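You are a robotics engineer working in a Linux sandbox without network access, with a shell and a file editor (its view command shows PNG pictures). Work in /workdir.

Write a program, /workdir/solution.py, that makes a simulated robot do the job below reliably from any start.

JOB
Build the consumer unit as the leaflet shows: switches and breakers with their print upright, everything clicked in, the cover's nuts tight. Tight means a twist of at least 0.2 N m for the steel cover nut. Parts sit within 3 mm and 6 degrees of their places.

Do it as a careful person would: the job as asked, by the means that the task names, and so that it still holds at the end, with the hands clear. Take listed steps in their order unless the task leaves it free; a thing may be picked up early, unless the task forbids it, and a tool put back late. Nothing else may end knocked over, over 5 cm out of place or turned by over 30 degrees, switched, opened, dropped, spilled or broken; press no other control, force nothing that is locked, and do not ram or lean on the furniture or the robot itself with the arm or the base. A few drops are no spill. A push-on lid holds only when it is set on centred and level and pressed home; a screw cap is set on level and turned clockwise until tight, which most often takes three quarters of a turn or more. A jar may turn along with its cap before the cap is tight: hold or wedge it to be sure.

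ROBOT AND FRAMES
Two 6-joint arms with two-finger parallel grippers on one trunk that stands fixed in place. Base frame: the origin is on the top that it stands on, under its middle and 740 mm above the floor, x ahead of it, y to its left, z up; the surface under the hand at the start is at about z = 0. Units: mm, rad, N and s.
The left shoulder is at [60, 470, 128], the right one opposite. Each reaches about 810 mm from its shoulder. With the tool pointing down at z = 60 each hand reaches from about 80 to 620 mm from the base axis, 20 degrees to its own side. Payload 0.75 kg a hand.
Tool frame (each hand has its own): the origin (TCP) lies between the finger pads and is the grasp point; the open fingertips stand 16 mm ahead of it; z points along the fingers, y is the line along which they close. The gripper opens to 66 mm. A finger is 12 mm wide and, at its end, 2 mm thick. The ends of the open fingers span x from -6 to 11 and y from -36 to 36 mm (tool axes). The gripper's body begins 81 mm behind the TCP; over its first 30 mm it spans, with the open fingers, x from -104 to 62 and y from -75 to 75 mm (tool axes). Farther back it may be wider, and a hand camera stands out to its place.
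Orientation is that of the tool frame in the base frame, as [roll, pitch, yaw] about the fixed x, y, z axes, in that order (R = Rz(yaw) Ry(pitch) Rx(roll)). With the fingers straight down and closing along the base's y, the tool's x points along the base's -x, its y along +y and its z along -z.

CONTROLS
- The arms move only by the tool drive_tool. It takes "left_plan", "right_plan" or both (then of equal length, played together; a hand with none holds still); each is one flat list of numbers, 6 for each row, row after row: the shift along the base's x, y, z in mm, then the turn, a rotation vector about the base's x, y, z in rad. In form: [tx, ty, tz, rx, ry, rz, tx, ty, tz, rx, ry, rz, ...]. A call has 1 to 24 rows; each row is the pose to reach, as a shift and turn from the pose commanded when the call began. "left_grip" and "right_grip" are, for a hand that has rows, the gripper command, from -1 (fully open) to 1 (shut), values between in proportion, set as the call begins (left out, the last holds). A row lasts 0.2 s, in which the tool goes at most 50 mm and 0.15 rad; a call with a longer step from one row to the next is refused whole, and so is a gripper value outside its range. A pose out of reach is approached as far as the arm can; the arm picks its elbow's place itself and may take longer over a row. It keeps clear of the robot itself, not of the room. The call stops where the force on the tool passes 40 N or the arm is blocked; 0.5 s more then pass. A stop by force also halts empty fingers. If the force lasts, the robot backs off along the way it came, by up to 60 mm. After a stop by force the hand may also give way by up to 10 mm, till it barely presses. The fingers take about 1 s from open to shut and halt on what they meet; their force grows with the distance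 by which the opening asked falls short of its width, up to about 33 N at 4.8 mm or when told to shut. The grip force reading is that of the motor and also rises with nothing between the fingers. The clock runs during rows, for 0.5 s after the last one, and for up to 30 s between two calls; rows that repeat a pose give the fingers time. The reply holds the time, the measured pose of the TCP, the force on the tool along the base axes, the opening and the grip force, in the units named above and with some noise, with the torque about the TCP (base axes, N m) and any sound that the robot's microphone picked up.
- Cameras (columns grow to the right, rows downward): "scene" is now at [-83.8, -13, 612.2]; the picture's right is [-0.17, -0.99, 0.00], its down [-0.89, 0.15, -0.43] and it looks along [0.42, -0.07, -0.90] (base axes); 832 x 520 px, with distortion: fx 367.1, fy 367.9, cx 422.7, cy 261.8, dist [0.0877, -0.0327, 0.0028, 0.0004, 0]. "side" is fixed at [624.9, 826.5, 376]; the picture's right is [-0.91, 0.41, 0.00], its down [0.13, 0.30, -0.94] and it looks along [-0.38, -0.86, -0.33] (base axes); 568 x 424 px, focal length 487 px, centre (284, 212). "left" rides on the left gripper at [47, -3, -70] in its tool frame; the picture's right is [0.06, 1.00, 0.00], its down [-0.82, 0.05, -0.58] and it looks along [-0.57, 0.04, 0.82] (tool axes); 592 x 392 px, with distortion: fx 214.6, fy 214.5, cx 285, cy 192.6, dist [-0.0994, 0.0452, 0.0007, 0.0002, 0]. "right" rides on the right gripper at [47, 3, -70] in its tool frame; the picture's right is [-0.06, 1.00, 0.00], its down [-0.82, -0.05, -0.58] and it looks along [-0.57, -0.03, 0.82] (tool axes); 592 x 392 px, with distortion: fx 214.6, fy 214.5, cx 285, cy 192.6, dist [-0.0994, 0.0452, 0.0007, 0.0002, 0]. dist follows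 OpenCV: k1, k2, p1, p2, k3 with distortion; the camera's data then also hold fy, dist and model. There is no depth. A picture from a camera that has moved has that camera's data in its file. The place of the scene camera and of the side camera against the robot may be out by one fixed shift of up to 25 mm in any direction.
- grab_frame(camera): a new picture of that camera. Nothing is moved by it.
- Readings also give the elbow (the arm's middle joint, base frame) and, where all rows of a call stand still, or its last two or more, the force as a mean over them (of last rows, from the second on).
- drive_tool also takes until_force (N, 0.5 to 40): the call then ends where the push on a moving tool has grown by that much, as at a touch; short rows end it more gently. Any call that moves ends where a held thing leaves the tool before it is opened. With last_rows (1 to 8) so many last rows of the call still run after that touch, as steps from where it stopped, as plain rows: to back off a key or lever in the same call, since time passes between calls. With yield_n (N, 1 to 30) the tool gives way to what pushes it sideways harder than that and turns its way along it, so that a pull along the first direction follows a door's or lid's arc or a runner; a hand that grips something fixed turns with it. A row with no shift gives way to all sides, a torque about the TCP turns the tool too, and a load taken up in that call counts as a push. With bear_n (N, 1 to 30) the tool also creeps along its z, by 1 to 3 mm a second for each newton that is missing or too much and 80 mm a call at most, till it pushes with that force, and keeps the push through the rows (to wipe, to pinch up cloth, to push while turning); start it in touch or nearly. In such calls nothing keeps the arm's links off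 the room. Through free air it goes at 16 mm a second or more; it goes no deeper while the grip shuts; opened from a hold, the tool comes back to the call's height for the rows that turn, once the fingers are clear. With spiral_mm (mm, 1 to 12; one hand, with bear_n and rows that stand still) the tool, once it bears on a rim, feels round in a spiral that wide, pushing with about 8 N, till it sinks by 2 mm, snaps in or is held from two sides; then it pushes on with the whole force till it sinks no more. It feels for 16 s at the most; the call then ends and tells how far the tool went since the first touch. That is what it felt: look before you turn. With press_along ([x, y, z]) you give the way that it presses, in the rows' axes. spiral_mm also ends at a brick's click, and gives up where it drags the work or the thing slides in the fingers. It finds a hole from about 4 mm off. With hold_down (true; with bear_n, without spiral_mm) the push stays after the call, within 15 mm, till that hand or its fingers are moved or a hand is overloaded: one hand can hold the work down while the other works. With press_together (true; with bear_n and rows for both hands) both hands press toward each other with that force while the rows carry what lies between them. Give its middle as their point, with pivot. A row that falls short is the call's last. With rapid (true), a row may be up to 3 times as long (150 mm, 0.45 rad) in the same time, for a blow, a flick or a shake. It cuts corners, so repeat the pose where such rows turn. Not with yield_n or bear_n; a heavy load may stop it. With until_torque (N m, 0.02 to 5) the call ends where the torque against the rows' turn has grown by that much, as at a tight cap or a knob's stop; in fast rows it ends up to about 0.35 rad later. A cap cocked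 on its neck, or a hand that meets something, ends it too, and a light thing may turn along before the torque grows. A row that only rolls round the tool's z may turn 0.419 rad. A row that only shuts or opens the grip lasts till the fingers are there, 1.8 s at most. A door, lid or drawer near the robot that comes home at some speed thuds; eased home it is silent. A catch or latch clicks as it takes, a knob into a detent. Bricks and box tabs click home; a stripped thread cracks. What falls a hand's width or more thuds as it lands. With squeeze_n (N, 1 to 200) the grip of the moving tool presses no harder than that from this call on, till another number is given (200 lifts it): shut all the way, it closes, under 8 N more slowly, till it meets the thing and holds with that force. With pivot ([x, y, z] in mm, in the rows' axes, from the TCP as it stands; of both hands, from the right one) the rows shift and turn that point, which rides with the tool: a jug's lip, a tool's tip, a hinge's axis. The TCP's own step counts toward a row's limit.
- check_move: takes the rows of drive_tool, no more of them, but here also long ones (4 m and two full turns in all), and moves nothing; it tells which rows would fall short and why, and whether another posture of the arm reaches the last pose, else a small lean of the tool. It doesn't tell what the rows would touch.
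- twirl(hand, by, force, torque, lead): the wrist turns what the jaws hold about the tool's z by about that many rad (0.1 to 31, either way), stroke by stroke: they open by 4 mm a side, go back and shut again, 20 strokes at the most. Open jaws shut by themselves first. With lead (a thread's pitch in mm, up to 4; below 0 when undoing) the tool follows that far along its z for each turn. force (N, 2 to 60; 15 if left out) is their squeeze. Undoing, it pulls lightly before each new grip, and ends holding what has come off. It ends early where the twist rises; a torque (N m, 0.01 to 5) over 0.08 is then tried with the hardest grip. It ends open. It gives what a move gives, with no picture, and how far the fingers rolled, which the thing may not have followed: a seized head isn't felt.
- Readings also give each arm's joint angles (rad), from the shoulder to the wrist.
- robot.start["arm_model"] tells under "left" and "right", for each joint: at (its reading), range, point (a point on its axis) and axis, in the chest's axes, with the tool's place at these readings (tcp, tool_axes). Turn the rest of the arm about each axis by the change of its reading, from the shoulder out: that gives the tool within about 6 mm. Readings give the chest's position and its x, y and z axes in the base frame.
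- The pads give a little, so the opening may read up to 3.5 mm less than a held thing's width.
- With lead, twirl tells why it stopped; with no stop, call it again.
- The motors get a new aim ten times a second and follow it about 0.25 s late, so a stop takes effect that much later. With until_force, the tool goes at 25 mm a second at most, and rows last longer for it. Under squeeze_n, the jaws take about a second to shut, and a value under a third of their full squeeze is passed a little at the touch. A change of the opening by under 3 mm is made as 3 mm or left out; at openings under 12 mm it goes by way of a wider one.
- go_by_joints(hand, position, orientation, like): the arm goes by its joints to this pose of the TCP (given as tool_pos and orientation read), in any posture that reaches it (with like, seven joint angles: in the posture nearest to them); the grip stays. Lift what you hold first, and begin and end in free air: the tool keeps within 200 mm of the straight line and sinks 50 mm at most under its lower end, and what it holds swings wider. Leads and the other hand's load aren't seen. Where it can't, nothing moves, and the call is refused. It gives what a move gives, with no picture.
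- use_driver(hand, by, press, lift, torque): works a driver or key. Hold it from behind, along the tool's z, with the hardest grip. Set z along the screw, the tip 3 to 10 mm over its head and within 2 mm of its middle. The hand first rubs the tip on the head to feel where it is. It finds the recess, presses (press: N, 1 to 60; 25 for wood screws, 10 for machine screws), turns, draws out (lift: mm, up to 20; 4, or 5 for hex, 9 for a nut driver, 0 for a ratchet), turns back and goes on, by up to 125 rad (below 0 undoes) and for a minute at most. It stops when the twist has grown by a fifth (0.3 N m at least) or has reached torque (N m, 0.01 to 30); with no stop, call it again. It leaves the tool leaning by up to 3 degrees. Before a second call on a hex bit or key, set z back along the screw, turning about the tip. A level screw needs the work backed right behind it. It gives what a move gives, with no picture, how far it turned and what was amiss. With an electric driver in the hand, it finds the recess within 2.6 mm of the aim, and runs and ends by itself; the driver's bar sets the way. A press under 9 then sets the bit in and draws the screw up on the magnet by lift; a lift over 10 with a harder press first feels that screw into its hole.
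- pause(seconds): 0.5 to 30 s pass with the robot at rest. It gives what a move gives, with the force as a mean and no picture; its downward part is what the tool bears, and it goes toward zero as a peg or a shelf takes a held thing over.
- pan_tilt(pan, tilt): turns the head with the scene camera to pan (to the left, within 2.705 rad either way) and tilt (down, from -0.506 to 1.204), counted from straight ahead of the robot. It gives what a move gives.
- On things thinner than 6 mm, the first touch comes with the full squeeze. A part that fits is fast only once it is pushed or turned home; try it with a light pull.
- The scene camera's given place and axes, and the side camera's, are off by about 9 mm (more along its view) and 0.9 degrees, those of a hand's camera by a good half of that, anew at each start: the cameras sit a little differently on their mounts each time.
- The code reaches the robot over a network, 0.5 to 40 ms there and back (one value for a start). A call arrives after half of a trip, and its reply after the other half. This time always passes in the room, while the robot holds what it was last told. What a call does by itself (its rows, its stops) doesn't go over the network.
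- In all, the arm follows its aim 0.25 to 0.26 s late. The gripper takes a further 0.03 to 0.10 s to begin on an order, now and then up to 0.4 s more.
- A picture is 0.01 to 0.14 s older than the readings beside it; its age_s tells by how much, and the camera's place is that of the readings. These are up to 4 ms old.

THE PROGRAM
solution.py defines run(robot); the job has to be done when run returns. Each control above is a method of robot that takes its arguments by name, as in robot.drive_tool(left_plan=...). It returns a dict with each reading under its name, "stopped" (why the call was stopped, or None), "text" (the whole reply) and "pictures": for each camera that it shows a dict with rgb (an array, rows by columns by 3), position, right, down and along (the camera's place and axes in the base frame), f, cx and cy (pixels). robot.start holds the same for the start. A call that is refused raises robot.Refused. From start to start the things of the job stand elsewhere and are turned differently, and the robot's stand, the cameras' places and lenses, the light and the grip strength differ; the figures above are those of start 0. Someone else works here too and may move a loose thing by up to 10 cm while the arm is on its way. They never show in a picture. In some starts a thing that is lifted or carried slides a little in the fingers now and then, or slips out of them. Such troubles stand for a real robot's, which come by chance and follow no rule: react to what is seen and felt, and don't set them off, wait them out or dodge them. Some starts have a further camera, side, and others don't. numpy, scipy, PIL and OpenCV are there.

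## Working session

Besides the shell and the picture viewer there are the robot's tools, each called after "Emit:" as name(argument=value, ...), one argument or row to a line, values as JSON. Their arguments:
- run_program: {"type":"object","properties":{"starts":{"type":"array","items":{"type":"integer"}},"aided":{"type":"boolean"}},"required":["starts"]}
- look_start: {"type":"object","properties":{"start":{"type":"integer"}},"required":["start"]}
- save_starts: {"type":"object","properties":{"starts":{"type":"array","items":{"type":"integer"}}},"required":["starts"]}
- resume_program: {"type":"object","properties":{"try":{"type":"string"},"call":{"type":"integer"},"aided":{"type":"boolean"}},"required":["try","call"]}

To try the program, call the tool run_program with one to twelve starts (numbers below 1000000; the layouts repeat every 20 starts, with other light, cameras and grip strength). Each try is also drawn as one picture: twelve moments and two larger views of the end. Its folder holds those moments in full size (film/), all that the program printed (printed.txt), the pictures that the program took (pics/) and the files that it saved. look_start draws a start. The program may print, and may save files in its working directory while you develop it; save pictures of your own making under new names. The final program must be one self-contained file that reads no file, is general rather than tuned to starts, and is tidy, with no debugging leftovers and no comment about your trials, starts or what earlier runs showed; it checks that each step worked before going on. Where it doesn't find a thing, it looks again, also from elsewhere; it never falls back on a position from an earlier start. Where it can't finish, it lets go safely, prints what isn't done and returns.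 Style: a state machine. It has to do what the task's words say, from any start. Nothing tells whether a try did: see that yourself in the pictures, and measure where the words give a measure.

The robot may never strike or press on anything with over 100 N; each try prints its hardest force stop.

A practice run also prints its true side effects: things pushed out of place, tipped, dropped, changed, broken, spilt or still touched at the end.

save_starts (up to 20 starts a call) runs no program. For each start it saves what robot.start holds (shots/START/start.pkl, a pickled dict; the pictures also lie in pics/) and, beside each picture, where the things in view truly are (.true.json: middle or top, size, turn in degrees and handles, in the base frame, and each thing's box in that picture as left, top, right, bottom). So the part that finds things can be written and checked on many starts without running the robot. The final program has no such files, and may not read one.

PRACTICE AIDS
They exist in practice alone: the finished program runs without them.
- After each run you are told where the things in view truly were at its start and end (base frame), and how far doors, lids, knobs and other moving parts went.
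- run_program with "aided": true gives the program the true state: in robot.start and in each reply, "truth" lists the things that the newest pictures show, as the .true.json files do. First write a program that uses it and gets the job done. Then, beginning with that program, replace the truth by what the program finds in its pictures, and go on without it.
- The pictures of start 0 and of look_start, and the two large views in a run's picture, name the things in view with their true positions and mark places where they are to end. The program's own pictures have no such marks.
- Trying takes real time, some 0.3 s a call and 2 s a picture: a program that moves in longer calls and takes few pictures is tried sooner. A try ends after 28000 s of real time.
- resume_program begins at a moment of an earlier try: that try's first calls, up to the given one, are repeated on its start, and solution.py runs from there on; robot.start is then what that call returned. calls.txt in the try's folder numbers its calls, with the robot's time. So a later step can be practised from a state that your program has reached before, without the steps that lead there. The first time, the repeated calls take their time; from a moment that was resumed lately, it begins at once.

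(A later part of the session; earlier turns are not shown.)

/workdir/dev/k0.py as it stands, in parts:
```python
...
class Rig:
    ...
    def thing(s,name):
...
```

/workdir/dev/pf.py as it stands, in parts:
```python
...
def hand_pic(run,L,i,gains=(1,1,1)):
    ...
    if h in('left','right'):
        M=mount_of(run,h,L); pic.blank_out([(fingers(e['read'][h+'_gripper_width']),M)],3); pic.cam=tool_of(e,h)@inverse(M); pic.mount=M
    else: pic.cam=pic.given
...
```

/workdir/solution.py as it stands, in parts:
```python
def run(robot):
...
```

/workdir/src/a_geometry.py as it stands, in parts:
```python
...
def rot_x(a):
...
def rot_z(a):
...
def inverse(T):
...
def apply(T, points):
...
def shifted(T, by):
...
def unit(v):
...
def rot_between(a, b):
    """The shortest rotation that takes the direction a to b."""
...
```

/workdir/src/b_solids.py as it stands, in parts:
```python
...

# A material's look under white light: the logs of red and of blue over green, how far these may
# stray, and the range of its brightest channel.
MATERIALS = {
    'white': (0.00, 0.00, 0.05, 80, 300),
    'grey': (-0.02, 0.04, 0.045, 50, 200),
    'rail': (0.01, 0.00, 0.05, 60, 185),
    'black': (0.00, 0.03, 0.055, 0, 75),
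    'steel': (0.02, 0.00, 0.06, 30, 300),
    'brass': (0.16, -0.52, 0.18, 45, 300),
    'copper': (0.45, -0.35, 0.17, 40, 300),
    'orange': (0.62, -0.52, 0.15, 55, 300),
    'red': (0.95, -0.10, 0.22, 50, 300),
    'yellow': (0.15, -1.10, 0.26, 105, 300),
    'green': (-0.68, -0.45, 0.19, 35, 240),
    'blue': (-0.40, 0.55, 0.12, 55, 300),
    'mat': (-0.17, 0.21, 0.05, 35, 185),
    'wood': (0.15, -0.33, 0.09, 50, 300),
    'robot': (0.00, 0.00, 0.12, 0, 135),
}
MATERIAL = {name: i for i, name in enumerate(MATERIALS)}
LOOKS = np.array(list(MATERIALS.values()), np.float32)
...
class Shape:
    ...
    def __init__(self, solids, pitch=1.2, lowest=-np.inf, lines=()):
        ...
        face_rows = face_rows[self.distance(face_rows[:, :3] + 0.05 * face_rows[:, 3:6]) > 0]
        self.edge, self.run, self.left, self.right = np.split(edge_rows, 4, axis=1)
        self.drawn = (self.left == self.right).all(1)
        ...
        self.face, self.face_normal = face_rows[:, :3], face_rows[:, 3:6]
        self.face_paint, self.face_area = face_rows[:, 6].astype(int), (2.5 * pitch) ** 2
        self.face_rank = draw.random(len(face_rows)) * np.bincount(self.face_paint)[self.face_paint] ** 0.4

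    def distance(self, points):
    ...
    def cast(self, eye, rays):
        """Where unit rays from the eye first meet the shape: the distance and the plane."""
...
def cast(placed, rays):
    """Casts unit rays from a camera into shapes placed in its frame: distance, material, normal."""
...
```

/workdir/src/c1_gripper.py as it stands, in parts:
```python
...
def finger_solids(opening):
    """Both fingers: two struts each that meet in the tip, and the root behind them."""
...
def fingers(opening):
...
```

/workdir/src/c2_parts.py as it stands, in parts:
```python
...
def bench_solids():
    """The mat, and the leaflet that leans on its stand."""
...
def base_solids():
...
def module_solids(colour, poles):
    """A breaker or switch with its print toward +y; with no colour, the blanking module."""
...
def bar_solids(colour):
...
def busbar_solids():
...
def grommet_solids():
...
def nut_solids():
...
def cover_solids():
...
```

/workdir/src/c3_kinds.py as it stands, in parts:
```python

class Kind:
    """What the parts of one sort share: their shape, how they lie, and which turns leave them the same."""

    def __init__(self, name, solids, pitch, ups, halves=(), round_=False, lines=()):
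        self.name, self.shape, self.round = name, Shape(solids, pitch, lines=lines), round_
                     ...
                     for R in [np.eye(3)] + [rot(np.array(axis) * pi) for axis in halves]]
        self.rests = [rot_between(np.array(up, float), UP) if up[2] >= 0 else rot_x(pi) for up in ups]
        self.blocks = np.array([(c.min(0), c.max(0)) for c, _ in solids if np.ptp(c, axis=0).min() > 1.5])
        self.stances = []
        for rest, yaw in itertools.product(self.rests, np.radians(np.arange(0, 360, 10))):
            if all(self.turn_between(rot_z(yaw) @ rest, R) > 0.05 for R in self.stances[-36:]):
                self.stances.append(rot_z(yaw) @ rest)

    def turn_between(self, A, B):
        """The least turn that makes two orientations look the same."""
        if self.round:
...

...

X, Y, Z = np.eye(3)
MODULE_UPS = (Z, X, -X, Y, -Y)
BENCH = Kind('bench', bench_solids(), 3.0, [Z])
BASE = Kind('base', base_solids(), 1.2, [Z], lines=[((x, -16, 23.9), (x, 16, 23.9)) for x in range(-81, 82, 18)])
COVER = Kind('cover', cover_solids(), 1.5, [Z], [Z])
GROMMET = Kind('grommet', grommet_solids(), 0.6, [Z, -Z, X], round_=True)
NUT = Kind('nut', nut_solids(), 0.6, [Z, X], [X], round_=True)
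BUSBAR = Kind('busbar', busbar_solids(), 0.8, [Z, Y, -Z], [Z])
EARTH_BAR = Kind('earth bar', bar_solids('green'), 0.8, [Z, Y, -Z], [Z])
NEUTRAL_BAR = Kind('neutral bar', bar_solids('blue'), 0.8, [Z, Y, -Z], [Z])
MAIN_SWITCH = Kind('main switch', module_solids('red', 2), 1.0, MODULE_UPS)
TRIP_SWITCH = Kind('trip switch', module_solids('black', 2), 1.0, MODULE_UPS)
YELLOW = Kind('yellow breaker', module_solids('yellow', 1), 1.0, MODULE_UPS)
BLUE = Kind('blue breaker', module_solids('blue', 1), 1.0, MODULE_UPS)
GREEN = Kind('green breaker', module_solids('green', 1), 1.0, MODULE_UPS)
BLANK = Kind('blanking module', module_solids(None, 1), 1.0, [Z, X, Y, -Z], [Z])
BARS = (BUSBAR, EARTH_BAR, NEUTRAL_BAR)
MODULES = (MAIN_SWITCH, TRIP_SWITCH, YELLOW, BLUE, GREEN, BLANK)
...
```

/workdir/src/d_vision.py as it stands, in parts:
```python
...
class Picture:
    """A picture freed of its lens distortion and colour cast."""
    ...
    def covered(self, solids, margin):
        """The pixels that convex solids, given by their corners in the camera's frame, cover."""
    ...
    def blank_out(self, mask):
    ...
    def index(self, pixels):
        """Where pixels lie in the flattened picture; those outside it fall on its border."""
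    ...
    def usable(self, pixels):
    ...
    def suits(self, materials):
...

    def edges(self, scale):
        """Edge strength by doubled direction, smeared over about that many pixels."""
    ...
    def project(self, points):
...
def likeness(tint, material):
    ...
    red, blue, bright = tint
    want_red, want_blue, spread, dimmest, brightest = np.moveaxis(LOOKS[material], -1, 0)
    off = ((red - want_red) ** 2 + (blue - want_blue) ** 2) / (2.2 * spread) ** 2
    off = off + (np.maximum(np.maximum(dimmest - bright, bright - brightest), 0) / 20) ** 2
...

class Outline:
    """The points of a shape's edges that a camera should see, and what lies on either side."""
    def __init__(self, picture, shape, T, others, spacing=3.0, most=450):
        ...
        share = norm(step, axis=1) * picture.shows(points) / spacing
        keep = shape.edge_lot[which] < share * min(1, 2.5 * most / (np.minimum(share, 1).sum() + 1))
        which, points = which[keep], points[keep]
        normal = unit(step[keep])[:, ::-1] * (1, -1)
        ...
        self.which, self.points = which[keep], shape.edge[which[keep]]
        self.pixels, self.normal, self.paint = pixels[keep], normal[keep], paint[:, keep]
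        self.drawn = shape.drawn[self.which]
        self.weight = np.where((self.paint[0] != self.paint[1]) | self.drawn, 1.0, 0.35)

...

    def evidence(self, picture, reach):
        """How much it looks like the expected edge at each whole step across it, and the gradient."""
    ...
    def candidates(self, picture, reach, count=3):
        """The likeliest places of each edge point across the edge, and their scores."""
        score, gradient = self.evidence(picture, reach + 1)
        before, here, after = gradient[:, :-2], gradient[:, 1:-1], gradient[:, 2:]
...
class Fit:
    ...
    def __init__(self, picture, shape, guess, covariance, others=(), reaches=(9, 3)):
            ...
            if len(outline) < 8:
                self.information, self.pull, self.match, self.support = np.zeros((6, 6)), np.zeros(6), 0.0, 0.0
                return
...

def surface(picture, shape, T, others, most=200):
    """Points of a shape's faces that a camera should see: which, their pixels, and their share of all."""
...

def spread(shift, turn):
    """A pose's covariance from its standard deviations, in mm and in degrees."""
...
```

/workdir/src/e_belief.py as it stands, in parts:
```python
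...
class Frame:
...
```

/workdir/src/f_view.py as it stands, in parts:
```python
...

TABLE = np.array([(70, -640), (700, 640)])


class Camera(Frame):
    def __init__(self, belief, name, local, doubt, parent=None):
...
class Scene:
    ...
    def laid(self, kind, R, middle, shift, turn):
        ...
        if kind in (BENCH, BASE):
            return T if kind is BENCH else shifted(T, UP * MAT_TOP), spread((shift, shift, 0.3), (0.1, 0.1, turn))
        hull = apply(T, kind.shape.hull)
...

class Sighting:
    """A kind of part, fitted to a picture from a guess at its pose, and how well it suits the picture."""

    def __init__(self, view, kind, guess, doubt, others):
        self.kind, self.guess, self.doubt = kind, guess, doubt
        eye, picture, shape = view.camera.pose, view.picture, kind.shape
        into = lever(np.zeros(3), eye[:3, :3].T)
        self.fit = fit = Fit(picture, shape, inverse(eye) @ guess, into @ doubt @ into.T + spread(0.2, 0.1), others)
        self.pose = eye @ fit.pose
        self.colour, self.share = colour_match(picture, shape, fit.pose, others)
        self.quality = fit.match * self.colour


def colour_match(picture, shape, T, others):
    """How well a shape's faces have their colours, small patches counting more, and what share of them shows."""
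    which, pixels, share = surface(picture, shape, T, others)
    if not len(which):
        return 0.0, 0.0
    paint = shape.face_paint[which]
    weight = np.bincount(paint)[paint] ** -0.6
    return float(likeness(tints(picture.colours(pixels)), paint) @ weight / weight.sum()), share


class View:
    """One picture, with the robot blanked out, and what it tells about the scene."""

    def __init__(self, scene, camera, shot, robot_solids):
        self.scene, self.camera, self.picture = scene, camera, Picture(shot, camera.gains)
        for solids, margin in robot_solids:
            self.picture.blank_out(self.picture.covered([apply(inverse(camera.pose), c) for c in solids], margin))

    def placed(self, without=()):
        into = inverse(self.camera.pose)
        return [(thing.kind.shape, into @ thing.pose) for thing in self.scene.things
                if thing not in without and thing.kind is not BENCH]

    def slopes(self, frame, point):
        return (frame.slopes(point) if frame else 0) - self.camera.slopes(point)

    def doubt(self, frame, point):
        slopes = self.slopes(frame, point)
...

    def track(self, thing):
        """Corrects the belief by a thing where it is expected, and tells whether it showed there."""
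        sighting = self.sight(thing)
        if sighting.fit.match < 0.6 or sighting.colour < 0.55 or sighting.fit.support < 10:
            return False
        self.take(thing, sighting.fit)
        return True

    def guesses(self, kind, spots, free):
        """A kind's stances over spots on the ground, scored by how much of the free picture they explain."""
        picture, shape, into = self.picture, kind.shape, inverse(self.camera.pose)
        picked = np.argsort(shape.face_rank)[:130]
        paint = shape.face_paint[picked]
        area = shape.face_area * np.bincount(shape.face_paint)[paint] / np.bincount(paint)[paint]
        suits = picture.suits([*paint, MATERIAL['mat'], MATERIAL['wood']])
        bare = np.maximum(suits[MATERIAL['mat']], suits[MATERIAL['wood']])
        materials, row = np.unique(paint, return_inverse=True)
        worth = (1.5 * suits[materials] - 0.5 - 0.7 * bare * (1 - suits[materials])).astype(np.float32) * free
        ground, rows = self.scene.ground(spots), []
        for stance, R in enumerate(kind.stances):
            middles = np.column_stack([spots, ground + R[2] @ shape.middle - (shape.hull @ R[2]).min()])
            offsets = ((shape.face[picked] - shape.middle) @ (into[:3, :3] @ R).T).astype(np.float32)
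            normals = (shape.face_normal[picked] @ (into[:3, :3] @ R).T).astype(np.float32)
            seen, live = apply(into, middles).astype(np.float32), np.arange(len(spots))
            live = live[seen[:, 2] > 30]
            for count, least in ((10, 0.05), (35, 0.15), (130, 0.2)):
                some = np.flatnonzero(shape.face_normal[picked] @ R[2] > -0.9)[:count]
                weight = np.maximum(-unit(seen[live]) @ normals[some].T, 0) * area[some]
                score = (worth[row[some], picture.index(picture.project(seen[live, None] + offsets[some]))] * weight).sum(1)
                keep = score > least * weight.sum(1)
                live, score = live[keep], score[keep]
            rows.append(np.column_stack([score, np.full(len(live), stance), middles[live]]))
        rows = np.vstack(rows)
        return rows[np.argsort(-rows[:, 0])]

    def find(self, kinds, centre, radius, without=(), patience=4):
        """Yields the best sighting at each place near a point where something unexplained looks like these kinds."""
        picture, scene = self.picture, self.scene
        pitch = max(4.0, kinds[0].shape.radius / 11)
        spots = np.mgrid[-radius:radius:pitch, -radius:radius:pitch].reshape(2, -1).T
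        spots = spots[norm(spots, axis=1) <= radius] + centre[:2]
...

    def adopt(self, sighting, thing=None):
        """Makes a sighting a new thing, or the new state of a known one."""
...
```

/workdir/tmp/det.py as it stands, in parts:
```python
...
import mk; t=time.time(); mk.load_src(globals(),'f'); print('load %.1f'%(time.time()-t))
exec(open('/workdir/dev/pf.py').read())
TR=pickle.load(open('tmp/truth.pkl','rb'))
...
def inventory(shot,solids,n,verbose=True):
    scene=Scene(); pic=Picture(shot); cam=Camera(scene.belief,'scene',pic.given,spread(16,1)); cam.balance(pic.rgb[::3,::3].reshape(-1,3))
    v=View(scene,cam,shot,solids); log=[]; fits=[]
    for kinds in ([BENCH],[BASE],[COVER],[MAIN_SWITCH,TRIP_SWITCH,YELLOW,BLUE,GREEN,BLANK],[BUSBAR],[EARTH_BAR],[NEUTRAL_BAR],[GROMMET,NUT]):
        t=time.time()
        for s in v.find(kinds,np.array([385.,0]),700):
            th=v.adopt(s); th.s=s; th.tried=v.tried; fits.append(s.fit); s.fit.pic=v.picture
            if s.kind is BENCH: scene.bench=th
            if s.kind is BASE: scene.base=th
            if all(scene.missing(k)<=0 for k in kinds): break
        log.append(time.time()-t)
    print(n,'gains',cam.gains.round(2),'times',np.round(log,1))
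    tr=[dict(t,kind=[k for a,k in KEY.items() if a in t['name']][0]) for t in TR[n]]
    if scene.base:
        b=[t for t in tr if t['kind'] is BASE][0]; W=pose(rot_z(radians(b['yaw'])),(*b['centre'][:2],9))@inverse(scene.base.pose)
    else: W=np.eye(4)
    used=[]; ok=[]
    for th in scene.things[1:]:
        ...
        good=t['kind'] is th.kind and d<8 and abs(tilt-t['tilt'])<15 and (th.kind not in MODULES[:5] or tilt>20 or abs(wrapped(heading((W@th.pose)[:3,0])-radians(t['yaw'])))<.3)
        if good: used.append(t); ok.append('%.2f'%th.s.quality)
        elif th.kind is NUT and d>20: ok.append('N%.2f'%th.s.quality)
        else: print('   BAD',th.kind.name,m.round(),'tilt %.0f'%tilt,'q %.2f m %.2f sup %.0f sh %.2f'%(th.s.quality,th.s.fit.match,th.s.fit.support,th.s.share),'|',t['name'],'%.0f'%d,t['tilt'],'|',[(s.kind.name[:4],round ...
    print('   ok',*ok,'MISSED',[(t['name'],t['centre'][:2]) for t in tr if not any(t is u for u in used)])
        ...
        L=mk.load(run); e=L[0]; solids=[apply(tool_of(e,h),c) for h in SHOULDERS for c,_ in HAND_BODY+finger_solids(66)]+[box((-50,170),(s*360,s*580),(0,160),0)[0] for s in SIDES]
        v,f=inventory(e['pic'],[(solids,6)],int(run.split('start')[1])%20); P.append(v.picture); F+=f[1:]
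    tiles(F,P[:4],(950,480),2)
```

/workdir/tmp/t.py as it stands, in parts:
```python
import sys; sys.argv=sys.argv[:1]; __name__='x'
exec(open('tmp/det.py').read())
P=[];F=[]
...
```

View /workdir/tmp/a.png

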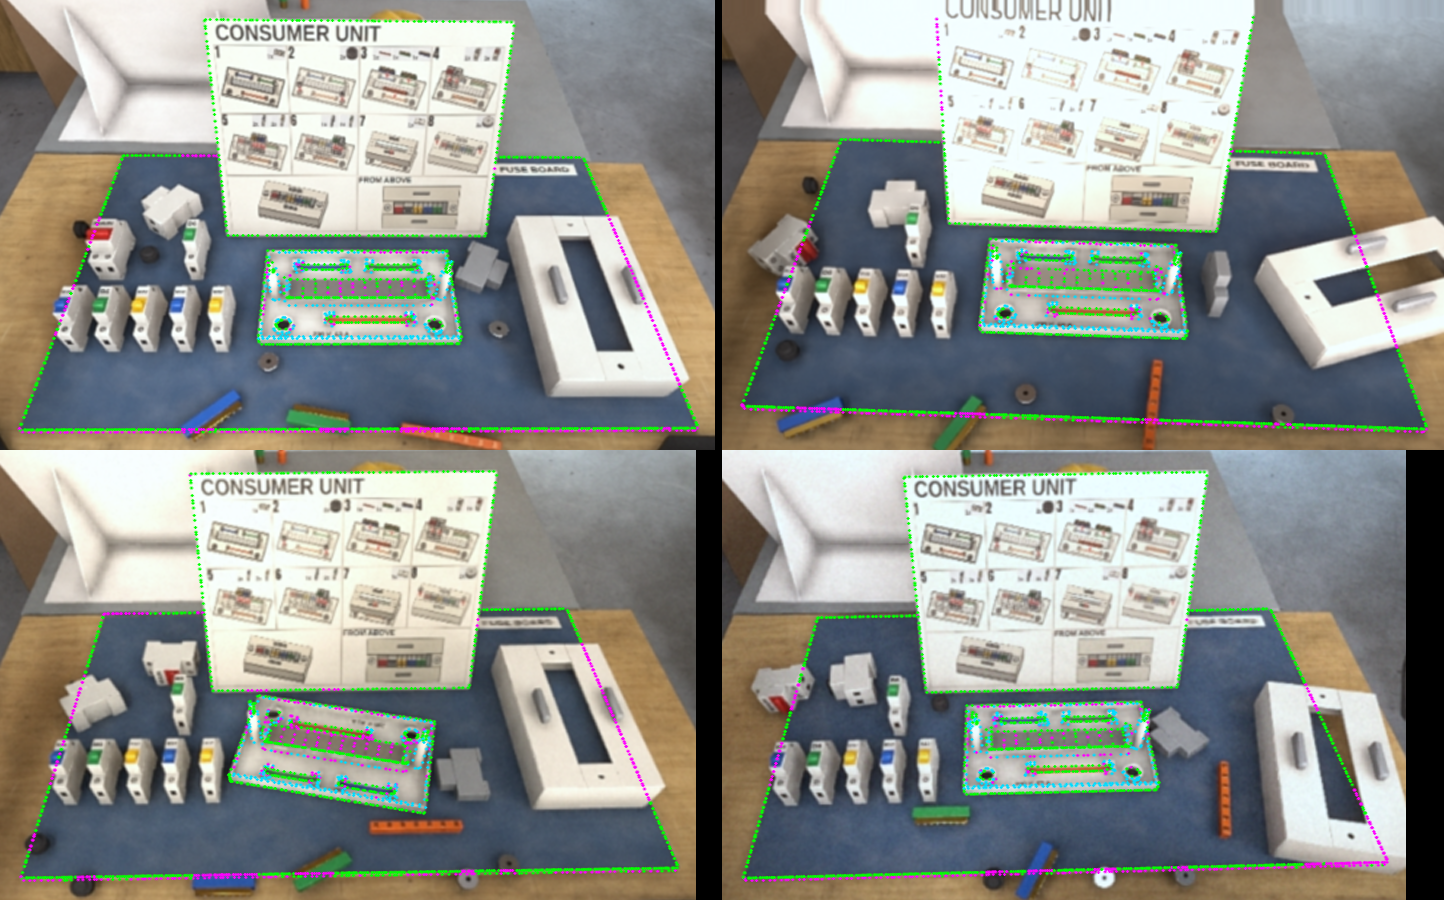

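```bash
cd /workdir; export OMP_NUM_THREADS=1 OPENBLAS_NUM_THREADS=1; python3 - <<'E'
import re
s=open('src/b_solids.py').read()
a=s.index("# A material's look"); b=s.index("MATERIAL = {")
s=s[:a]+'''# A material's look under white light: the logs of red and of blue over green, how far these may
# stray, the range of its brightest channel, and how telling it is.
MATERIALS = {
    'white': (0.00, 0.00, 0.05, 80, 300, 1),
    'grey': (-0.02, 0.04, 0.045, 50, 200, 1),
    'rail': (0.01, 0.00, 0.05, 60, 185, 1),
    'black': (0.00, 0.03, 0.055, 0, 75, 1.5),
    'steel': (0.02, 0.00, 0.06, 30, 300, 1),
    'brass': (0.16, -0.52, 0.18, 45, 300, 1.5),
    'copper': (0.45, -0.35, 0.17, 40, 300, 1.5),
    'orange': (0.62, -0.52, 0.15, 55, 300, 2),
    'red': (0.95, -0.10, 0.22, 50, 300, 3),
    'yellow': (0.15, -1.10, 0.26, 105, 300, 3),
    'green': (-0.68, -0.45, 0.19, 35, 240, 2),
    'blue': (-0.40, 0.55, 0.12, 55, 300, 2),
    'mat': (-0.17, 0.21, 0.05, 35, 185, 0),
    'wood': (0.15, -0.33, 0.09, 50, 300, 0),
    'robot': (0.00, 0.00, 0.12, 0, 135, 0),
}
'''+s[b:]
s=s.replace("""        self.face_paint, self.face_area = face_rows[:, 6].astype(int), (2.5 * pitch) ** 2
        self.face_rank = draw.random(len(face_rows)) * np.bincount(self.face_paint)[self.face_paint] ** 0.4
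""","""        self.face_paint, self.face_area = face_rows[:, 6].astype(int), (2.5 * pitch) ** 2
""").replace("""        self.edge, self.run,""","""        # Any first few of the face points are a fair sample, with more than their share on small patches.
        counts = np.bincount(face_rows[:, 6].astype(int))[face_rows[:, 6].astype(int)]
        face_rows = face_rows[np.argsort(draw.random(len(face_rows)) * counts ** 0.5)]
        self.edge, self.run,""")
open('src/b_solids.py','w').write(s)

s=open('src/d_vision.py').read()
s=s.replace("want_red, want_blue, spread, dimmest, brightest = np.moveaxis(LOOKS[material], -1, 0)","want_red, want_blue, stray, dimmest, brightest, _ = np.moveaxis(LOOKS[material], -1, 0)").replace("(2.2 * spread) ** 2","(2.2 * stray) ** 2")
s=s.replace('''class Outline:''','''def evidence(tint, material):
    """How much colours speak for a material and against the bare ground; below zero if they don't."""
    own, bare = likeness(tint, material), np.maximum(likeness(tint, MATERIAL['mat']), likeness(tint, MATERIAL['wood']))
    return LOOKS[material, 5] * own * (1 - bare) - (1 - own) * (0.7 + bare)


class Outline:''').replace("def evidence(self, picture, reach)","def profile(self, picture, reach)").replace("self.evidence(picture, reach + 1)","self.profile(picture, reach + 1)")
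s=s.replace("""        self.pixels, self.normal, self.paint = pixels[keep], normal[keep], paint[:, keep]
""","""        self.pixels, self.normal, self.paint = pixels[keep], normal[keep], paint[:, keep]
        self.length = norm(np.cross(shape.run[self.which], unit(sight[self.which])), axis=1) / chance[self.which]
""")
s=s.replace("""        keep = shape.edge_lot[which] < share * min(1, 2.5 * most / (np.minimum(share, 1).sum() + 1))
""","""        chance = np.zeros(len(sight))
        chance[which] = np.minimum(1, share * min(1, 2.5 * most / (np.minimum(share, 1).sum() + 1)))
        keep = shape.edge_lot[which] < chance[which]
""")
s=s.replace("self.information, self.pull, self.match, self.support = np.zeros((6, 6)), np.zeros(6), 0.0, 0.0","self.information, self.pull, self.hits = np.zeros((6, 6)), np.zeros(6), np.zeros(len(outline))\n                self.match = self.support = 0.0")
a=s.index("def surface("); b=s.index("def spread(")
s=s[:a]+'''class Surface:
    """Points of a shape's faces that a camera should see, each with the area that it stands for."""

    def __init__(self, picture, shape, T, others, most=250):
        facing = (shape.face_normal * unit(-T[:3, :3].T @ T[:3, 3] - shape.face)).sum(1)
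        every = np.flatnonzero(facing > 0.1)
        which = every[:most]
        paint, points = shape.face_paint[which], apply(T, shape.face[which])
        area = facing[which] * shape.face_area * np.bincount(shape.face_paint[every])[paint] / np.bincount(paint)[paint]
        own = cast([(shape, T)], unit(points))[0] > norm(points, axis=1) - 0.4
        keep = own & picture.shows(points) & (cast(others, unit(points))[0] > norm(points, axis=1) - 0.4)
        self.paint, self.area = paint[keep], area[keep]
        self.share = self.area.sum() / (area[own].sum() + 1e-9)
        self.colours = picture.colours(picture.project(points))[keep]
        self.match = likeness(tints(self.colours), self.paint) @ self.area / (self.area.sum() + 1e-9)
        self.evidence = evidence(tints(self.colours), self.paint) @ self.area


'''+s[b:]
open('src/d_vision.py','w').write(s)

s=open('src/c3_kinds.py').read()
print(s[s.index('class Kind'):][:200])
s=s.replace("""        self.rests = [rot_between(np.array(up, float), UP) if up[2] >= 0 else rot_x(pi) for up in ups]
""","""        self.rests = [rot_between(up, UP) if up[2] >= 0 else rot_x(pi) for up in [*ups, *rare_ups]]
""").replace("pitch, ups, halves=(), round_=False, lines=()):","pitch, ups, rare_ups=(), halves=(), round_=False, lines=()):")
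s=s.replace("""        self.stances = []
        for rest, yaw in itertools.product(self.rests, np.radians(np.arange(0, 360, 10))):
            if all(self.turn_between(rot_z(yaw) @ rest, R) > 0.05 for R in self.stances[-36:]):
                self.stances.append(rot_z(yaw) @ rest)
""","""        stances = []
        for i, rest in enumerate(self.rests):
            period = next(n for n in (1, 15, 30) if self.turn_between(rot_z(n * pi / 15) @ rest, rest) < 0.01)
            stances += [(rot_z(n * pi / 15) @ rest, i >= len(ups)) for n in range(period)]
        self.stances, self.rare = map(np.array, zip(*stances))
        self.heights = self.stances[:, 2] @ self.shape.middle - (self.stances[:, 2] @ self.shape.hull.T).min(1)
""")
a=s.index("MODULE_UPS ="); b=s.index("BARS = ")
s=s[:a]+'''BENCH = Kind('bench', bench_solids(), 3.0, [Z])
BASE = Kind('base', base_solids(), 1.2, [Z], lines=[((x, -16, 23.9), (x, 16, 23.9)) for x in range(-81, 82, 18)])
COVER = Kind('cover', cover_solids(), 1.5, [Z], halves=[Z])
GROMMET = Kind('grommet', grommet_solids(), 0.6, [Z, -Z, X], round_=True)
NUT = Kind('nut', nut_solids(), 0.6, [Z], [X], [X], round_=True)
BUSBAR = Kind('busbar', busbar_solids(), 0.8, [Z], [Y, -Z], [Z])
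EARTH_BAR = Kind('earth bar', bar_solids('green'), 0.8, [Z, Y], [-Z], [Z])
NEUTRAL_BAR = Kind('neutral bar', bar_solids('blue'), 0.8, [Z, Y], [-Z], [Z])
MAIN_SWITCH = Kind('main switch', module_solids('red', 2), 1.0, [Z, X, -X], [Y, -Y])
TRIP_SWITCH = Kind('trip switch', module_solids('black', 2), 1.0, [Z, X, -X], [Y, -Y])
YELLOW = Kind('yellow breaker', module_solids('yellow', 1), 1.0, [Z], [X, -X, Y, -Y])
BLUE = Kind('blue breaker', module_solids('blue', 1), 1.0, [Z], [X, -X, Y, -Y])
GREEN = Kind('green breaker', module_solids('green', 1), 1.0, [Z], [X, -X, Y, -Y])
BLANK = Kind('blanking module', module_solids(None, 1), 1.0, [Z, X], [Y, -Z], [Z])
'''+s[b:]
open('src/c3_kinds.py','w').write(s)

s=open('src/f_view.py').read()
s=s.replace("TABLE = np.array([(70, -640), (700, 640)])","TABLE = np.array([(70, -570), (680, 570)])")
a=s.index("class Sighting"); b=s.index("class View")
s=s[:a]+'''class Sighting:
    """A kind of part, fitted to a picture from a guess at its pose, and how well it suits the picture."""

    def __init__(self, view, kind, guess, doubt, others):
        eye, picture, shape = view.camera.pose, view.picture, kind.shape
        into = lever(np.zeros(3), eye[:3, :3].T)
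        self.fit = fit = Fit(picture, shape, inverse(eye) @ guess, into @ doubt @ into.T + spread(0.2, 0.1), others)
        self.kind, self.pose, self.surface = kind, eye @ fit.pose, Surface(picture, shape, fit.pose, others)
        self.good = fit.match > 0.6 and self.surface.match > 0.6 and fit.support > 10
        self.merit = self.surface.evidence + 8 * (fit.hits - 0.6) @ (fit.outline.length * fit.outline.weight)


class Guesses:
    """A kind's stances over spots on the ground, scored by how much of the free picture they explain."""

    def __init__(self, view, kind, spots, free, rare):
        shape, self.picture, self.kind = kind.shape, view.picture, kind
        self.into = inverse(view.camera.pose).astype(np.float32)
        paint = shape.face_paint[:120]
        self.area = (shape.face_area * np.bincount(shape.face_paint)[paint] / np.bincount(paint)[paint]).astype(np.float32)
        materials, self.layer = np.unique(paint, return_inverse=True)
        self.worth = np.array([self.picture.evidence(material) for material in materials])
        turned = (self.into[:3, :3] @ kind.stances).transpose(0, 2, 1)
        self.offsets = ((shape.face[:120] - shape.middle) @ turned).astype(np.float32)
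        self.normals = (shape.face_normal[:120] @ turned).astype(np.float32)

        spots = np.column_stack([spots, view.scene.ground(spots)])
        around = spots[:, None] + np.vstack([np.eye(3)[:2], -np.eye(3)[:2], [0, 0, 0]]) * shape.radius / 3
        at = self.picture.index(self.picture.project(apply(self.into, around + UP * kind.heights.mean())))
        spots = spots[((self.worth[np.bincount(self.layer).argmax(), at] > 0.3) & free[at]).sum(1) >= 3]
        stances = np.flatnonzero(rare | ~kind.rare)
        self.stance = np.tile(stances, len(spots))
        self.middle = np.repeat(spots, len(stances), 0) + kind.heights[self.stance, None] * UP
        for count, least in ((16, 0.1), (48, 0.2), (120, 0.25)):
            self.score, share = self.scored(np.arange(len(self.stance)), free, count)
            self.keep(share > least)

    def keep(self, which):
        self.stance, self.middle, self.score = self.stance[which], self.middle[which], self.score[which]

    def scored(self, rows, free, count=120):
        score, whole = np.zeros((2, len(rows)))
        for i in range(0, len(rows), 2000):
            stance, middle = self.stance[rows[i:i + 2000]], np.float32(apply(self.into, self.middle[rows[i:i + 2000]]))
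            weight = np.maximum(-(self.normals[stance, :count] @ unit(middle)[..., None])[..., 0], 0) * self.area[:count]
            at = self.picture.index(self.picture.project(middle[:, None] + self.offsets[stance, :count]))
            score[i:i + 2000] = (self.worth[self.layer[:count], at] * free[at] * weight).sum(1)
            whole[i:i + 2000] = weight.sum(1)
        return score, score / (whole + 1)

    def renew(self, place, free):
        """Scores the guesses near a place again, now that less of the picture is free."""
        near, share = np.flatnonzero(norm(self.middle[:, :2] - place[:2], axis=1) < 170), np.ones(len(self.score))
        self.score[near], share[near] = self.scored(near, free)
        self.keep(share > 0.25)

    def take(self, place, reach):
        """Takes the guesses near a place out, and yields the best of those that differ."""
        near = norm(self.middle[:, :2] - place[:2], axis=1) < reach
        rows, chosen = np.flatnonzero(near), []
        for row in rows[np.argsort(-self.score[rows])][:150]:
            R, middle = self.kind.stances[self.stance[row]], self.middle[row]
            if all(norm(middle - at) > 0.7 * reach or self.kind.turn_between(R, other) > 0.45 for other, at in chosen):
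                chosen.append((R, middle))
                yield self.score[row] * 0.93 ** len(chosen), self.kind, R, middle
        self.keep(~near)


'''+s[b:]
a=s.index("    def track("); b=s.index("    def adopt(")
s=s[:a]+'''    def track(self, thing):
        """Corrects the belief by a thing where it is expected, and tells whether it showed there."""
        sighting = self.sight(thing)
        if sighting.good:
            self.take(thing, sighting.fit)
        return sighting.good

    def on_ground(self, pixels):
        """Where the rays through pixels meet the table; far off for those that don't."""
        rays, eye = self.picture.rays(pixels) @ self.camera.pose[:3, :3].T, self.camera.pose[:3, 3]
        return eye[:2] + rays[..., :2] * eye[2] / np.maximum(-rays[..., 2:], 1e-3)

    def over_table(self):
        """Every third pixel of those that show the table or what lies on it."""
        pixels = np.mgrid[:self.picture.width:3, :self.picture.height:3].reshape(2, -1).T
        return pixels[on_table(self.on_ground(pixels)) & self.picture.usable(pixels)]

    def find_bench(self):
        picture, pixels = self.picture, self.over_table()
        blue = picture.suits([MATERIAL['mat']])[MATERIAL['mat']].reshape(picture.valid.shape) > 0.5
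        pixels = pixels[cv2.erode(blue.astype(np.uint8), np.ones((5, 5))).ravel()[picture.index(pixels)] > 0]
        if len(pixels) < 200:
            return None
        middle, size, angle = cv2.minAreaRect(np.float32(self.on_ground(pixels)))
        R = rot_z((radians(angle) + pi / 2 * (size[0] < size[1])) % pi - pi)
        guess = pose(R, np.array([*middle, MAT_TOP]) - R[:, 1] * BENCH.shape.middle[1])
        sighting = Sighting(self, BENCH, guess, spread((15, 15, 1), (0.1, 0.1, 2)) + self.doubt(None, guess[:3, 3]), [])
        return sighting if sighting.fit.match > 0.55 else None

    def free(self, without):
        """The pixels that neither the robot nor a known thing covers."""
        solids = [apply(inverse(self.camera.pose) @ thing.pose, corners) for thing in self.scene.things
                  if thing not in without for corners, material in thing.kind.shape.solids
                  if material not in ('mat', 'wood')]
        return (self.picture.valid & ~self.picture.covered(solids, 1)).ravel()

    def find(self, kinds, centre, radius, without=(), rare=False, patience=4):
        """Yields the best sighting at each place near a point where something unexplained looks like these kinds."""
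        scene, size = self.scene, kinds[0].shape.radius
        pitch, reach = max(4.0, size / 11), 8 + 0.3 * size
        spots = np.mgrid[-radius:radius:pitch, -radius:radius:pitch].reshape(2, -1).T
        spots = spots[(norm(spots, axis=1) <= radius) & on_table(spots + centre[:2])] + centre[:2]
        free = self.free(without)
        lists = [Guesses(self, kind, spots, free, rare) for kind in kinds]
        while patience and any(len(guesses.score) for guesses in lists):
            first = max(lists, key=lambda guesses: guesses.score.max(initial=0))
            place = first.middle[first.score.argmax()]
            tries = sorted((guess for guesses in lists for guess in guesses.take(place, reach)), key=lambda t: -t[0])
            sightings, others = [], self.placed(without)
            for score, kind, R, middle in tries[:10]:
                if score > 0.5 * tries[0][0]:
                    guess, doubt = scene.laid(kind, R, middle, pitch, 8)
                    sightings.append(Sighting(self, kind, guess, doubt + self.doubt(scene.bench, guess[:3, 3]), others))
                    sightings[-1].score = score
            self.tried = sightings
            best = max(sightings, key=lambda sighting: sighting.merit)
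            if not best.good:
                patience -= 1
                self.failed.append((place, sightings))
                continue
            yield best
            free = self.free(without)
            for guesses in lists:
                guesses.renew(place, free)

'''+s[b:]
s=s.replace('''class Camera(Frame):''','''def on_table(points):
    return ((points[..., :2] > TABLE[0]) & (points[..., :2] < TABLE[1])).all(-1)


class Camera(Frame):''')
s=s.replace("return T if kind is BENCH else shifted(T, UP * MAT_TOP), spread","return shifted(T, UP * MAT_TOP * (kind is BASE)), spread")
s=s.replace("Picture(shot, camera.gains)\n","Picture(shot, camera.gains)\n        self.failed = []\n")
open('src/f_view.py','w').write(s)

s=open('src/d_vision.py').read()
s=s.replace('''    def edges(self, scale):''','''    def evidence(self, material):
        """How much each pixel speaks for a material."""
        if ('evidence', material) not in self.maps:
            self.maps['evidence', material] = evidence(tints(self.rgb.reshape(-1, 3)), material).astype(np.float16)
        return self.maps['evidence', material]

    def edges(self, scale):''')
open('src/d_vision.py','w').write(s)

s=open('dev/pf.py').read()
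s=s.replace("pic.blank_out([(fingers(e['read'][h+'_gripper_width']),M)],3)","pic.blank_out(pic.covered([apply(M,c) for c,_ in finger_solids(e['read'][h+'_gripper_width'])],3))")
open('dev/pf.py','w').write(s)

s=open('tmp/det.py').read()
a=s.index("    scene=Scene()"); b=s.index("    print(n,'gains'")
s=s[:a]+'''    scene=Scene(); pic=Picture(shot); cam=Camera(scene.belief,'scene',pic.given,spread(16,1))
    v=View(scene,cam,shot,solids); cam.balance(v.picture.colours(v.over_table())); v=View(scene,cam,shot,solids); log=[]; fits=[]
    s=v.find_bench()
    if s is None: print(n,'NO BENCH'); return v,[]
    scene.bench=v.adopt(s); s.fit.pic=v.picture; fits.append(s.fit)
    for kinds in ([BASE],[COVER],[MAIN_SWITCH,TRIP_SWITCH,YELLOW,BLUE,GREEN,BLANK],[BUSBAR],[EARTH_BAR],[NEUTRAL_BAR],[GROMMET,NUT]):
        t=time.time()
        for s in v.find(kinds,np.array([385.,0]),700):
            th=v.adopt(s); th.s=s; th.tried=v.tried; fits.append(s.fit); s.fit.pic=v.picture
            if s.kind is BASE: scene.base=th
            if all(scene.missing(k)<=0 for k in kinds): break
        log.append(time.time()-t)
    desc=lambda s:'%s%s %d/%d m%.2f c%.2f'%(s.kind.name[:4],'^' if s.pose[2,2]>.8 else 'v' if s.pose[2,2]<-.8 else '-',s.score,s.merit,s.fit.match,s.surface.match)
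    if verbose:
        for p,ss in v.failed: print('   failed',p.round(),*[desc(s)+';' for s in sorted(ss,key=lambda s:-s.merit)[:2]])
'''+s[b:]
s=s.replace("ok.append('%.2f'%th.s.quality)","ok.append('%.2f'%th.s.fit.match)").replace("'N%.2f'%th.s.quality","'N%.2f'%th.s.fit.match")
a=s.index("'q %.2f m"); b=s.index("\n",a)
s=s[:a]+"'|',t['name'],'%.0f'%d,t['tilt'],'|',*[desc(s)+';' for s in sorted(th.tried,key=lambda s:-s.merit)[:3]])"+s[b:]
s=s.replace("F+=f[1:]","F+=f[1:]").replace("(950,480)","(800,420)")
open('tmp/det.py','w').write(s)
E
timeout 550 python3 tmp/det.py 005_start0 005_start2 005_start11 005_start13
```

```text
class Kind:
    """What the parts of one sort share: their shape, how they lie, and which turns leave them the same."""

    def __init__(self, name, solids, pitch, ups, halves=(), round_=False, lines
load 2.1
   failed [674. 558.  34.] cove^ 26522/215 m0.24 c0.70; cove^ 20019/-7309 m0.22 c0.61;
   failed [ 344. -430.   43.] cove^ 22076/5232 m0.29 c0.78; cove^ 20093/4591 m0.24 c0.77;
   failed [ 668. -568.   37.] blan^ 3989/2682 m0.22 c0.97; blan^ 3667/2626 m0.22 c0.98;
   failed [ 668. -325.   46.] blan^ 3054/3309 m0.44 c0.98; blan^ 2817/2259 m0.37 c0.90;
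   failed [ 668. -356.   46.] blan^ 3135/2485 m0.30 c0.91; trip- 3430/2002 m0.38 c0.84;
   failed [ 679. -399.   27.] blan^ 3139/3201 m0.40 c0.99; blan^ 2911/2231 m0.33 c0.89;
   failed [ 441. -212.   15.] nut^ 379/166 m0.37 c0.88; nut^ 211/162 m0.35 c0.88;
   failed [ 401. -568.    6.] nut^ 309/203 m0.39 c0.90; nut^ 392/167 m0.38 c0.89;
   failed [ 381. -568.    6.] nut^ 391/82 m0.32 c0.86; nut^ 342/49 m0.30 c0.87;
   failed [ 305. -568.    6.] nut^ 322/107 m0.32 c0.87; nut^ 354/73 m0.30 c0.86;
0 gains [0.95 1.   1.03] times [0.9 0.6 6.7 0.1 0.1 0.1 0.9]
   BAD main switch [532. 280.  27.] tilt 90 | black trip switch 1 90.0 | main- 5440/5972 m0.90 c0.97; trip- 5075/5937 m0.89 c0.97; main- 3774/5859 m0.89 c0.97;
   BAD trip switch [313. 282.  26.] tilt 90 | green breaker 30 0.0 | trip- 3129/2228 m0.65 c0.77; main- 2349/2151 m0.63 c0.76; main- 2597/2142 m0.59 c0.77;
   BAD neutral bar [177. 151.   8.] tilt 106 | blue neutral bar 8 90.0 | neut- 777/3018 m0.81 c0.82; neut- 1347/2997 m0.80 c0.82;
   BAD grommet [434. 287.  23.] tilt 90 | cable grommet 4 0.0 | grom- 711/953 m0.82 c0.84; grom^ 536/900 m0.89 c0.82; grom- 406/842 m0.82 c0.81;
   ok 0.91 0.96 0.96 0.89 0.94 0.91 N0.80 N0.81 N0.73 N0.65 N0.72 N0.67 N0.65 N0.61 MISSED [('black trip switch', [531.0, 280.0]), ('blue breaker', [313.0, 204.0]), ('blue neutral bar', [175.0, 149.0]), ('cable grommet', [436.0, 289.0]), ('cable grommet', [493.0, 415.0]), ('green breaker', [311.0, 304.0]), ('green breaker', [438.0, 211.0]), ('grey blanking module', [420.0, -227.0]), ('yellow breaker', [312.0, 254.0]), ('yellow breaker', [314.0, 154.0])]
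   failed [578. 558.  18.] blan^ 4027/2915 m0.19 c0.99; blan^ 4331/2684 m0.20 c0.98;
   failed [605. 563.  18.] blan^ 4326/2712 m0.09 c1.00; trip- 4345/2670 m0.19 c0.95;
   failed [536. 553.  18.] blan^ 4328/2901 m0.22 c0.98; blan^ 3997/2742 m0.23 c0.96;
   failed [631. 553.  18.] blan^ 4016/2677 m0.10 c1.00; blan^ 4326/2435 m0.13 c0.97;
   failed [597. 528.  14.] grom- 910/536 m0.33 c0.93; grom- 781/522 m0.21 c0.93;
   failed [677. 528.  14.] grom- 759/602 m0.38 c0.93; grom- 704/537 m0.36 c0.90;
   failed [581. 528.  14.] grom- 658/492 m0.20 c0.94; grom- 899/482 m0.19 c0.93;
   failed [569. 568.  14.] grom- 833/431 m0.06 c0.96; grom- 897/376 m0.07 c0.96;
2 gains [0.92 1.   1.07] times [0.5 0.2 5.9 0.1 0.2 0.1 0.8]
   BAD busbar [ 241. -142.   16.] tilt 29 | orange busbar 18 0.0 | busb^ 1204/2188 m0.84 c0.86; busb- 1865/1607 m0.84 c0.85;
   BAD neutral bar [204. 294.  -5.] tilt 124 | blue neutral bar 21 104.0 | neut- 1423/2790 m0.75 c0.85; neut- 1001/2642 m0.72 c0.86;
   ok 0.92 0.90 0.74 MISSED [('black trip switch', [566.0, 231.0]), ('blue breaker', [363.0, 187.0]), ('blue breaker', [366.0, 337.0]), ('blue neutral bar', [197.0, 285.0]), ('cable grommet', [290.0, 338.0]), ('cable grommet', [615.0, 391.0]), ('green breaker', [365.0, 287.0]), ('green breaker', [489.0, 190.0]), ('grey blanking module', [406.0, -238.0]), ('orange busbar', [223.0, -138.0]), ('red main switch', [465.0, 380.0]), ('yellow breaker', [363.0, 137.0]), ('yellow breaker', [364.0, 237.0])]
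   failed [ 434. -475.   34.] cove^ 14367/6847 m0.39 c0.78; cove^ 25100/6301 m0.27 c0.79;
   failed [ 659. -385.   43.] cove^ 23316/3098 m0.47 c0.71; cove^ 13650/-3330 m0.29 c0.64;
   failed [ 524. -460.   43.] cove^ 14698/3610 m0.37 c0.74; cove^ 22974/2965 m0.38 c0.73;
   failed [674. 543.  34.] cove^ 21201/919 m0.19 c0.72; cove^ 12354/-1038 m0.19 c0.69;
   failed [ 362. -341.   27.] main- 4614/4330 m0.51 c0.98; main- 5476/4321 m0.51 c0.98;
   failed [ 362. -430.   27.] trip- 3858/3947 m0.50 c0.94; main- 4459/3908 m0.50 c0.94;
   failed [ 578. -346.   27.] main- 5328/4177 m0.54 c0.96; main- 4141/4164 m0.56 c0.95;
   failed [ 452. -335.   27.] trip- 3483/4032 m0.43 c0.96; trip- 3783/3923 m0.47 c0.96;
   failed [ 361. -412.   15.] nut^ 448/423 m0.55 c0.95; nut^ 415/420 m0.55 c0.95;
   failed [ 389. -316.   15.] nut^ 357/321 m0.46 c0.95; nut^ 415/298 m0.45 c0.95;
   failed [ 365. -380.   15.] nut^ 332/429 m0.56 c0.95; nut^ 447/401 m0.53 c0.95;
   failed [ 361. -396.   15.] nut^ 414/415 m0.55 c0.95; nut^ 447/385 m0.51 c0.95;
11 gains [0.94 1.   1.08] times [0.6 0.7 7.4 0.2 0.1 0.1 1. ]
   BAD grommet [247. 344.  23.] tilt 90 | cable grommet 6 0.0 | grom- 389/946 m0.83 c0.84; grom- 686/871 m0.84 c0.81; grom^ 435/852 m0.88 c0.77;
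   BAD grommet [194. 276.  14.] tilt 89 | cable grommet 3 24.0 | grom- 667/776 m0.85 c0.75; grom- 501/738 m0.81 c0.77; grom- 395/731 m0.81 c0.78;
   ok 0.91 0.92 0.90 0.72 N0.64 MISSED [('black trip switch', [506.0, 333.0]), ('blue breaker', [360.0, 174.0]), ('blue breaker', [360.0, 324.0]), ('cable grommet', [193.0, 278.0]), ('cable grommet', [250.0, 348.0]), ('green breaker', [360.0, 274.0]), ('green breaker', [485.0, 179.0]), ('grey blanking module', [357.0, -231.0]), ('red main switch', [581.0, 216.0]), ('white front cover', [441.0, -403.0]), ('yellow breaker', [360.0, 224.0]), ('yellow breaker', [361.0, 124.0])]
   failed [637. 569.  18.] blan^ 3887/2787 m0.18 c0.98; blan^ 4205/2728 m0.18 c0.97;
   failed [674. 569.  18.] blan^ 3763/2635 m0.18 c0.97; blan^ 4165/2259 m0.15 c0.93;
   failed [610. 569.  18.] blan^ 4192/2672 m0.17 c0.97; blan^ 3831/2632 m0.18 c0.96;
   failed [341. 569.  33.] blan^ 3574/2717 m0.23 c0.98; blan^ 3865/2597 m0.17 c0.98;
   failed [453. 564.  14.] grom- 611/662 m0.44 c0.95; grom- 659/640 m0.34 c0.96;
   failed [405. 556.  14.] grom- 569/610 m0.38 c0.95; grom- 612/607 m0.42 c0.94;
   failed [469. 556.  14.] grom- 951/657 m0.32 c0.95; grom- 882/630 m0.33 c0.94;
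   failed [481. 568.  14.] grom- 950/528 m0.32 c0.93; grom- 882/525 m0.40 c0.91;
13 gains [0.92 1.   1.04] times [0.6 0.5 4.1 0.1 0.1 0.1 0.9]
   ok 0.92 0.97 0.90 0.94 0.81 0.80 0.79 MISSED [('blue breaker', [353.0, 307.0]), ('blue breaker', [357.0, 157.0]), ('cable grommet', [195.0, 11.0]), ('cable grommet', [498.0, 104.0]), ('green breaker', [355.0, 257.0]), ('green breaker', [482.0, 165.0]), ('grey blanking module', [430.0, -262.0]), ('yellow breaker', [356.0, 207.0]), ('yellow breaker', [358.0, 107.0])]
```

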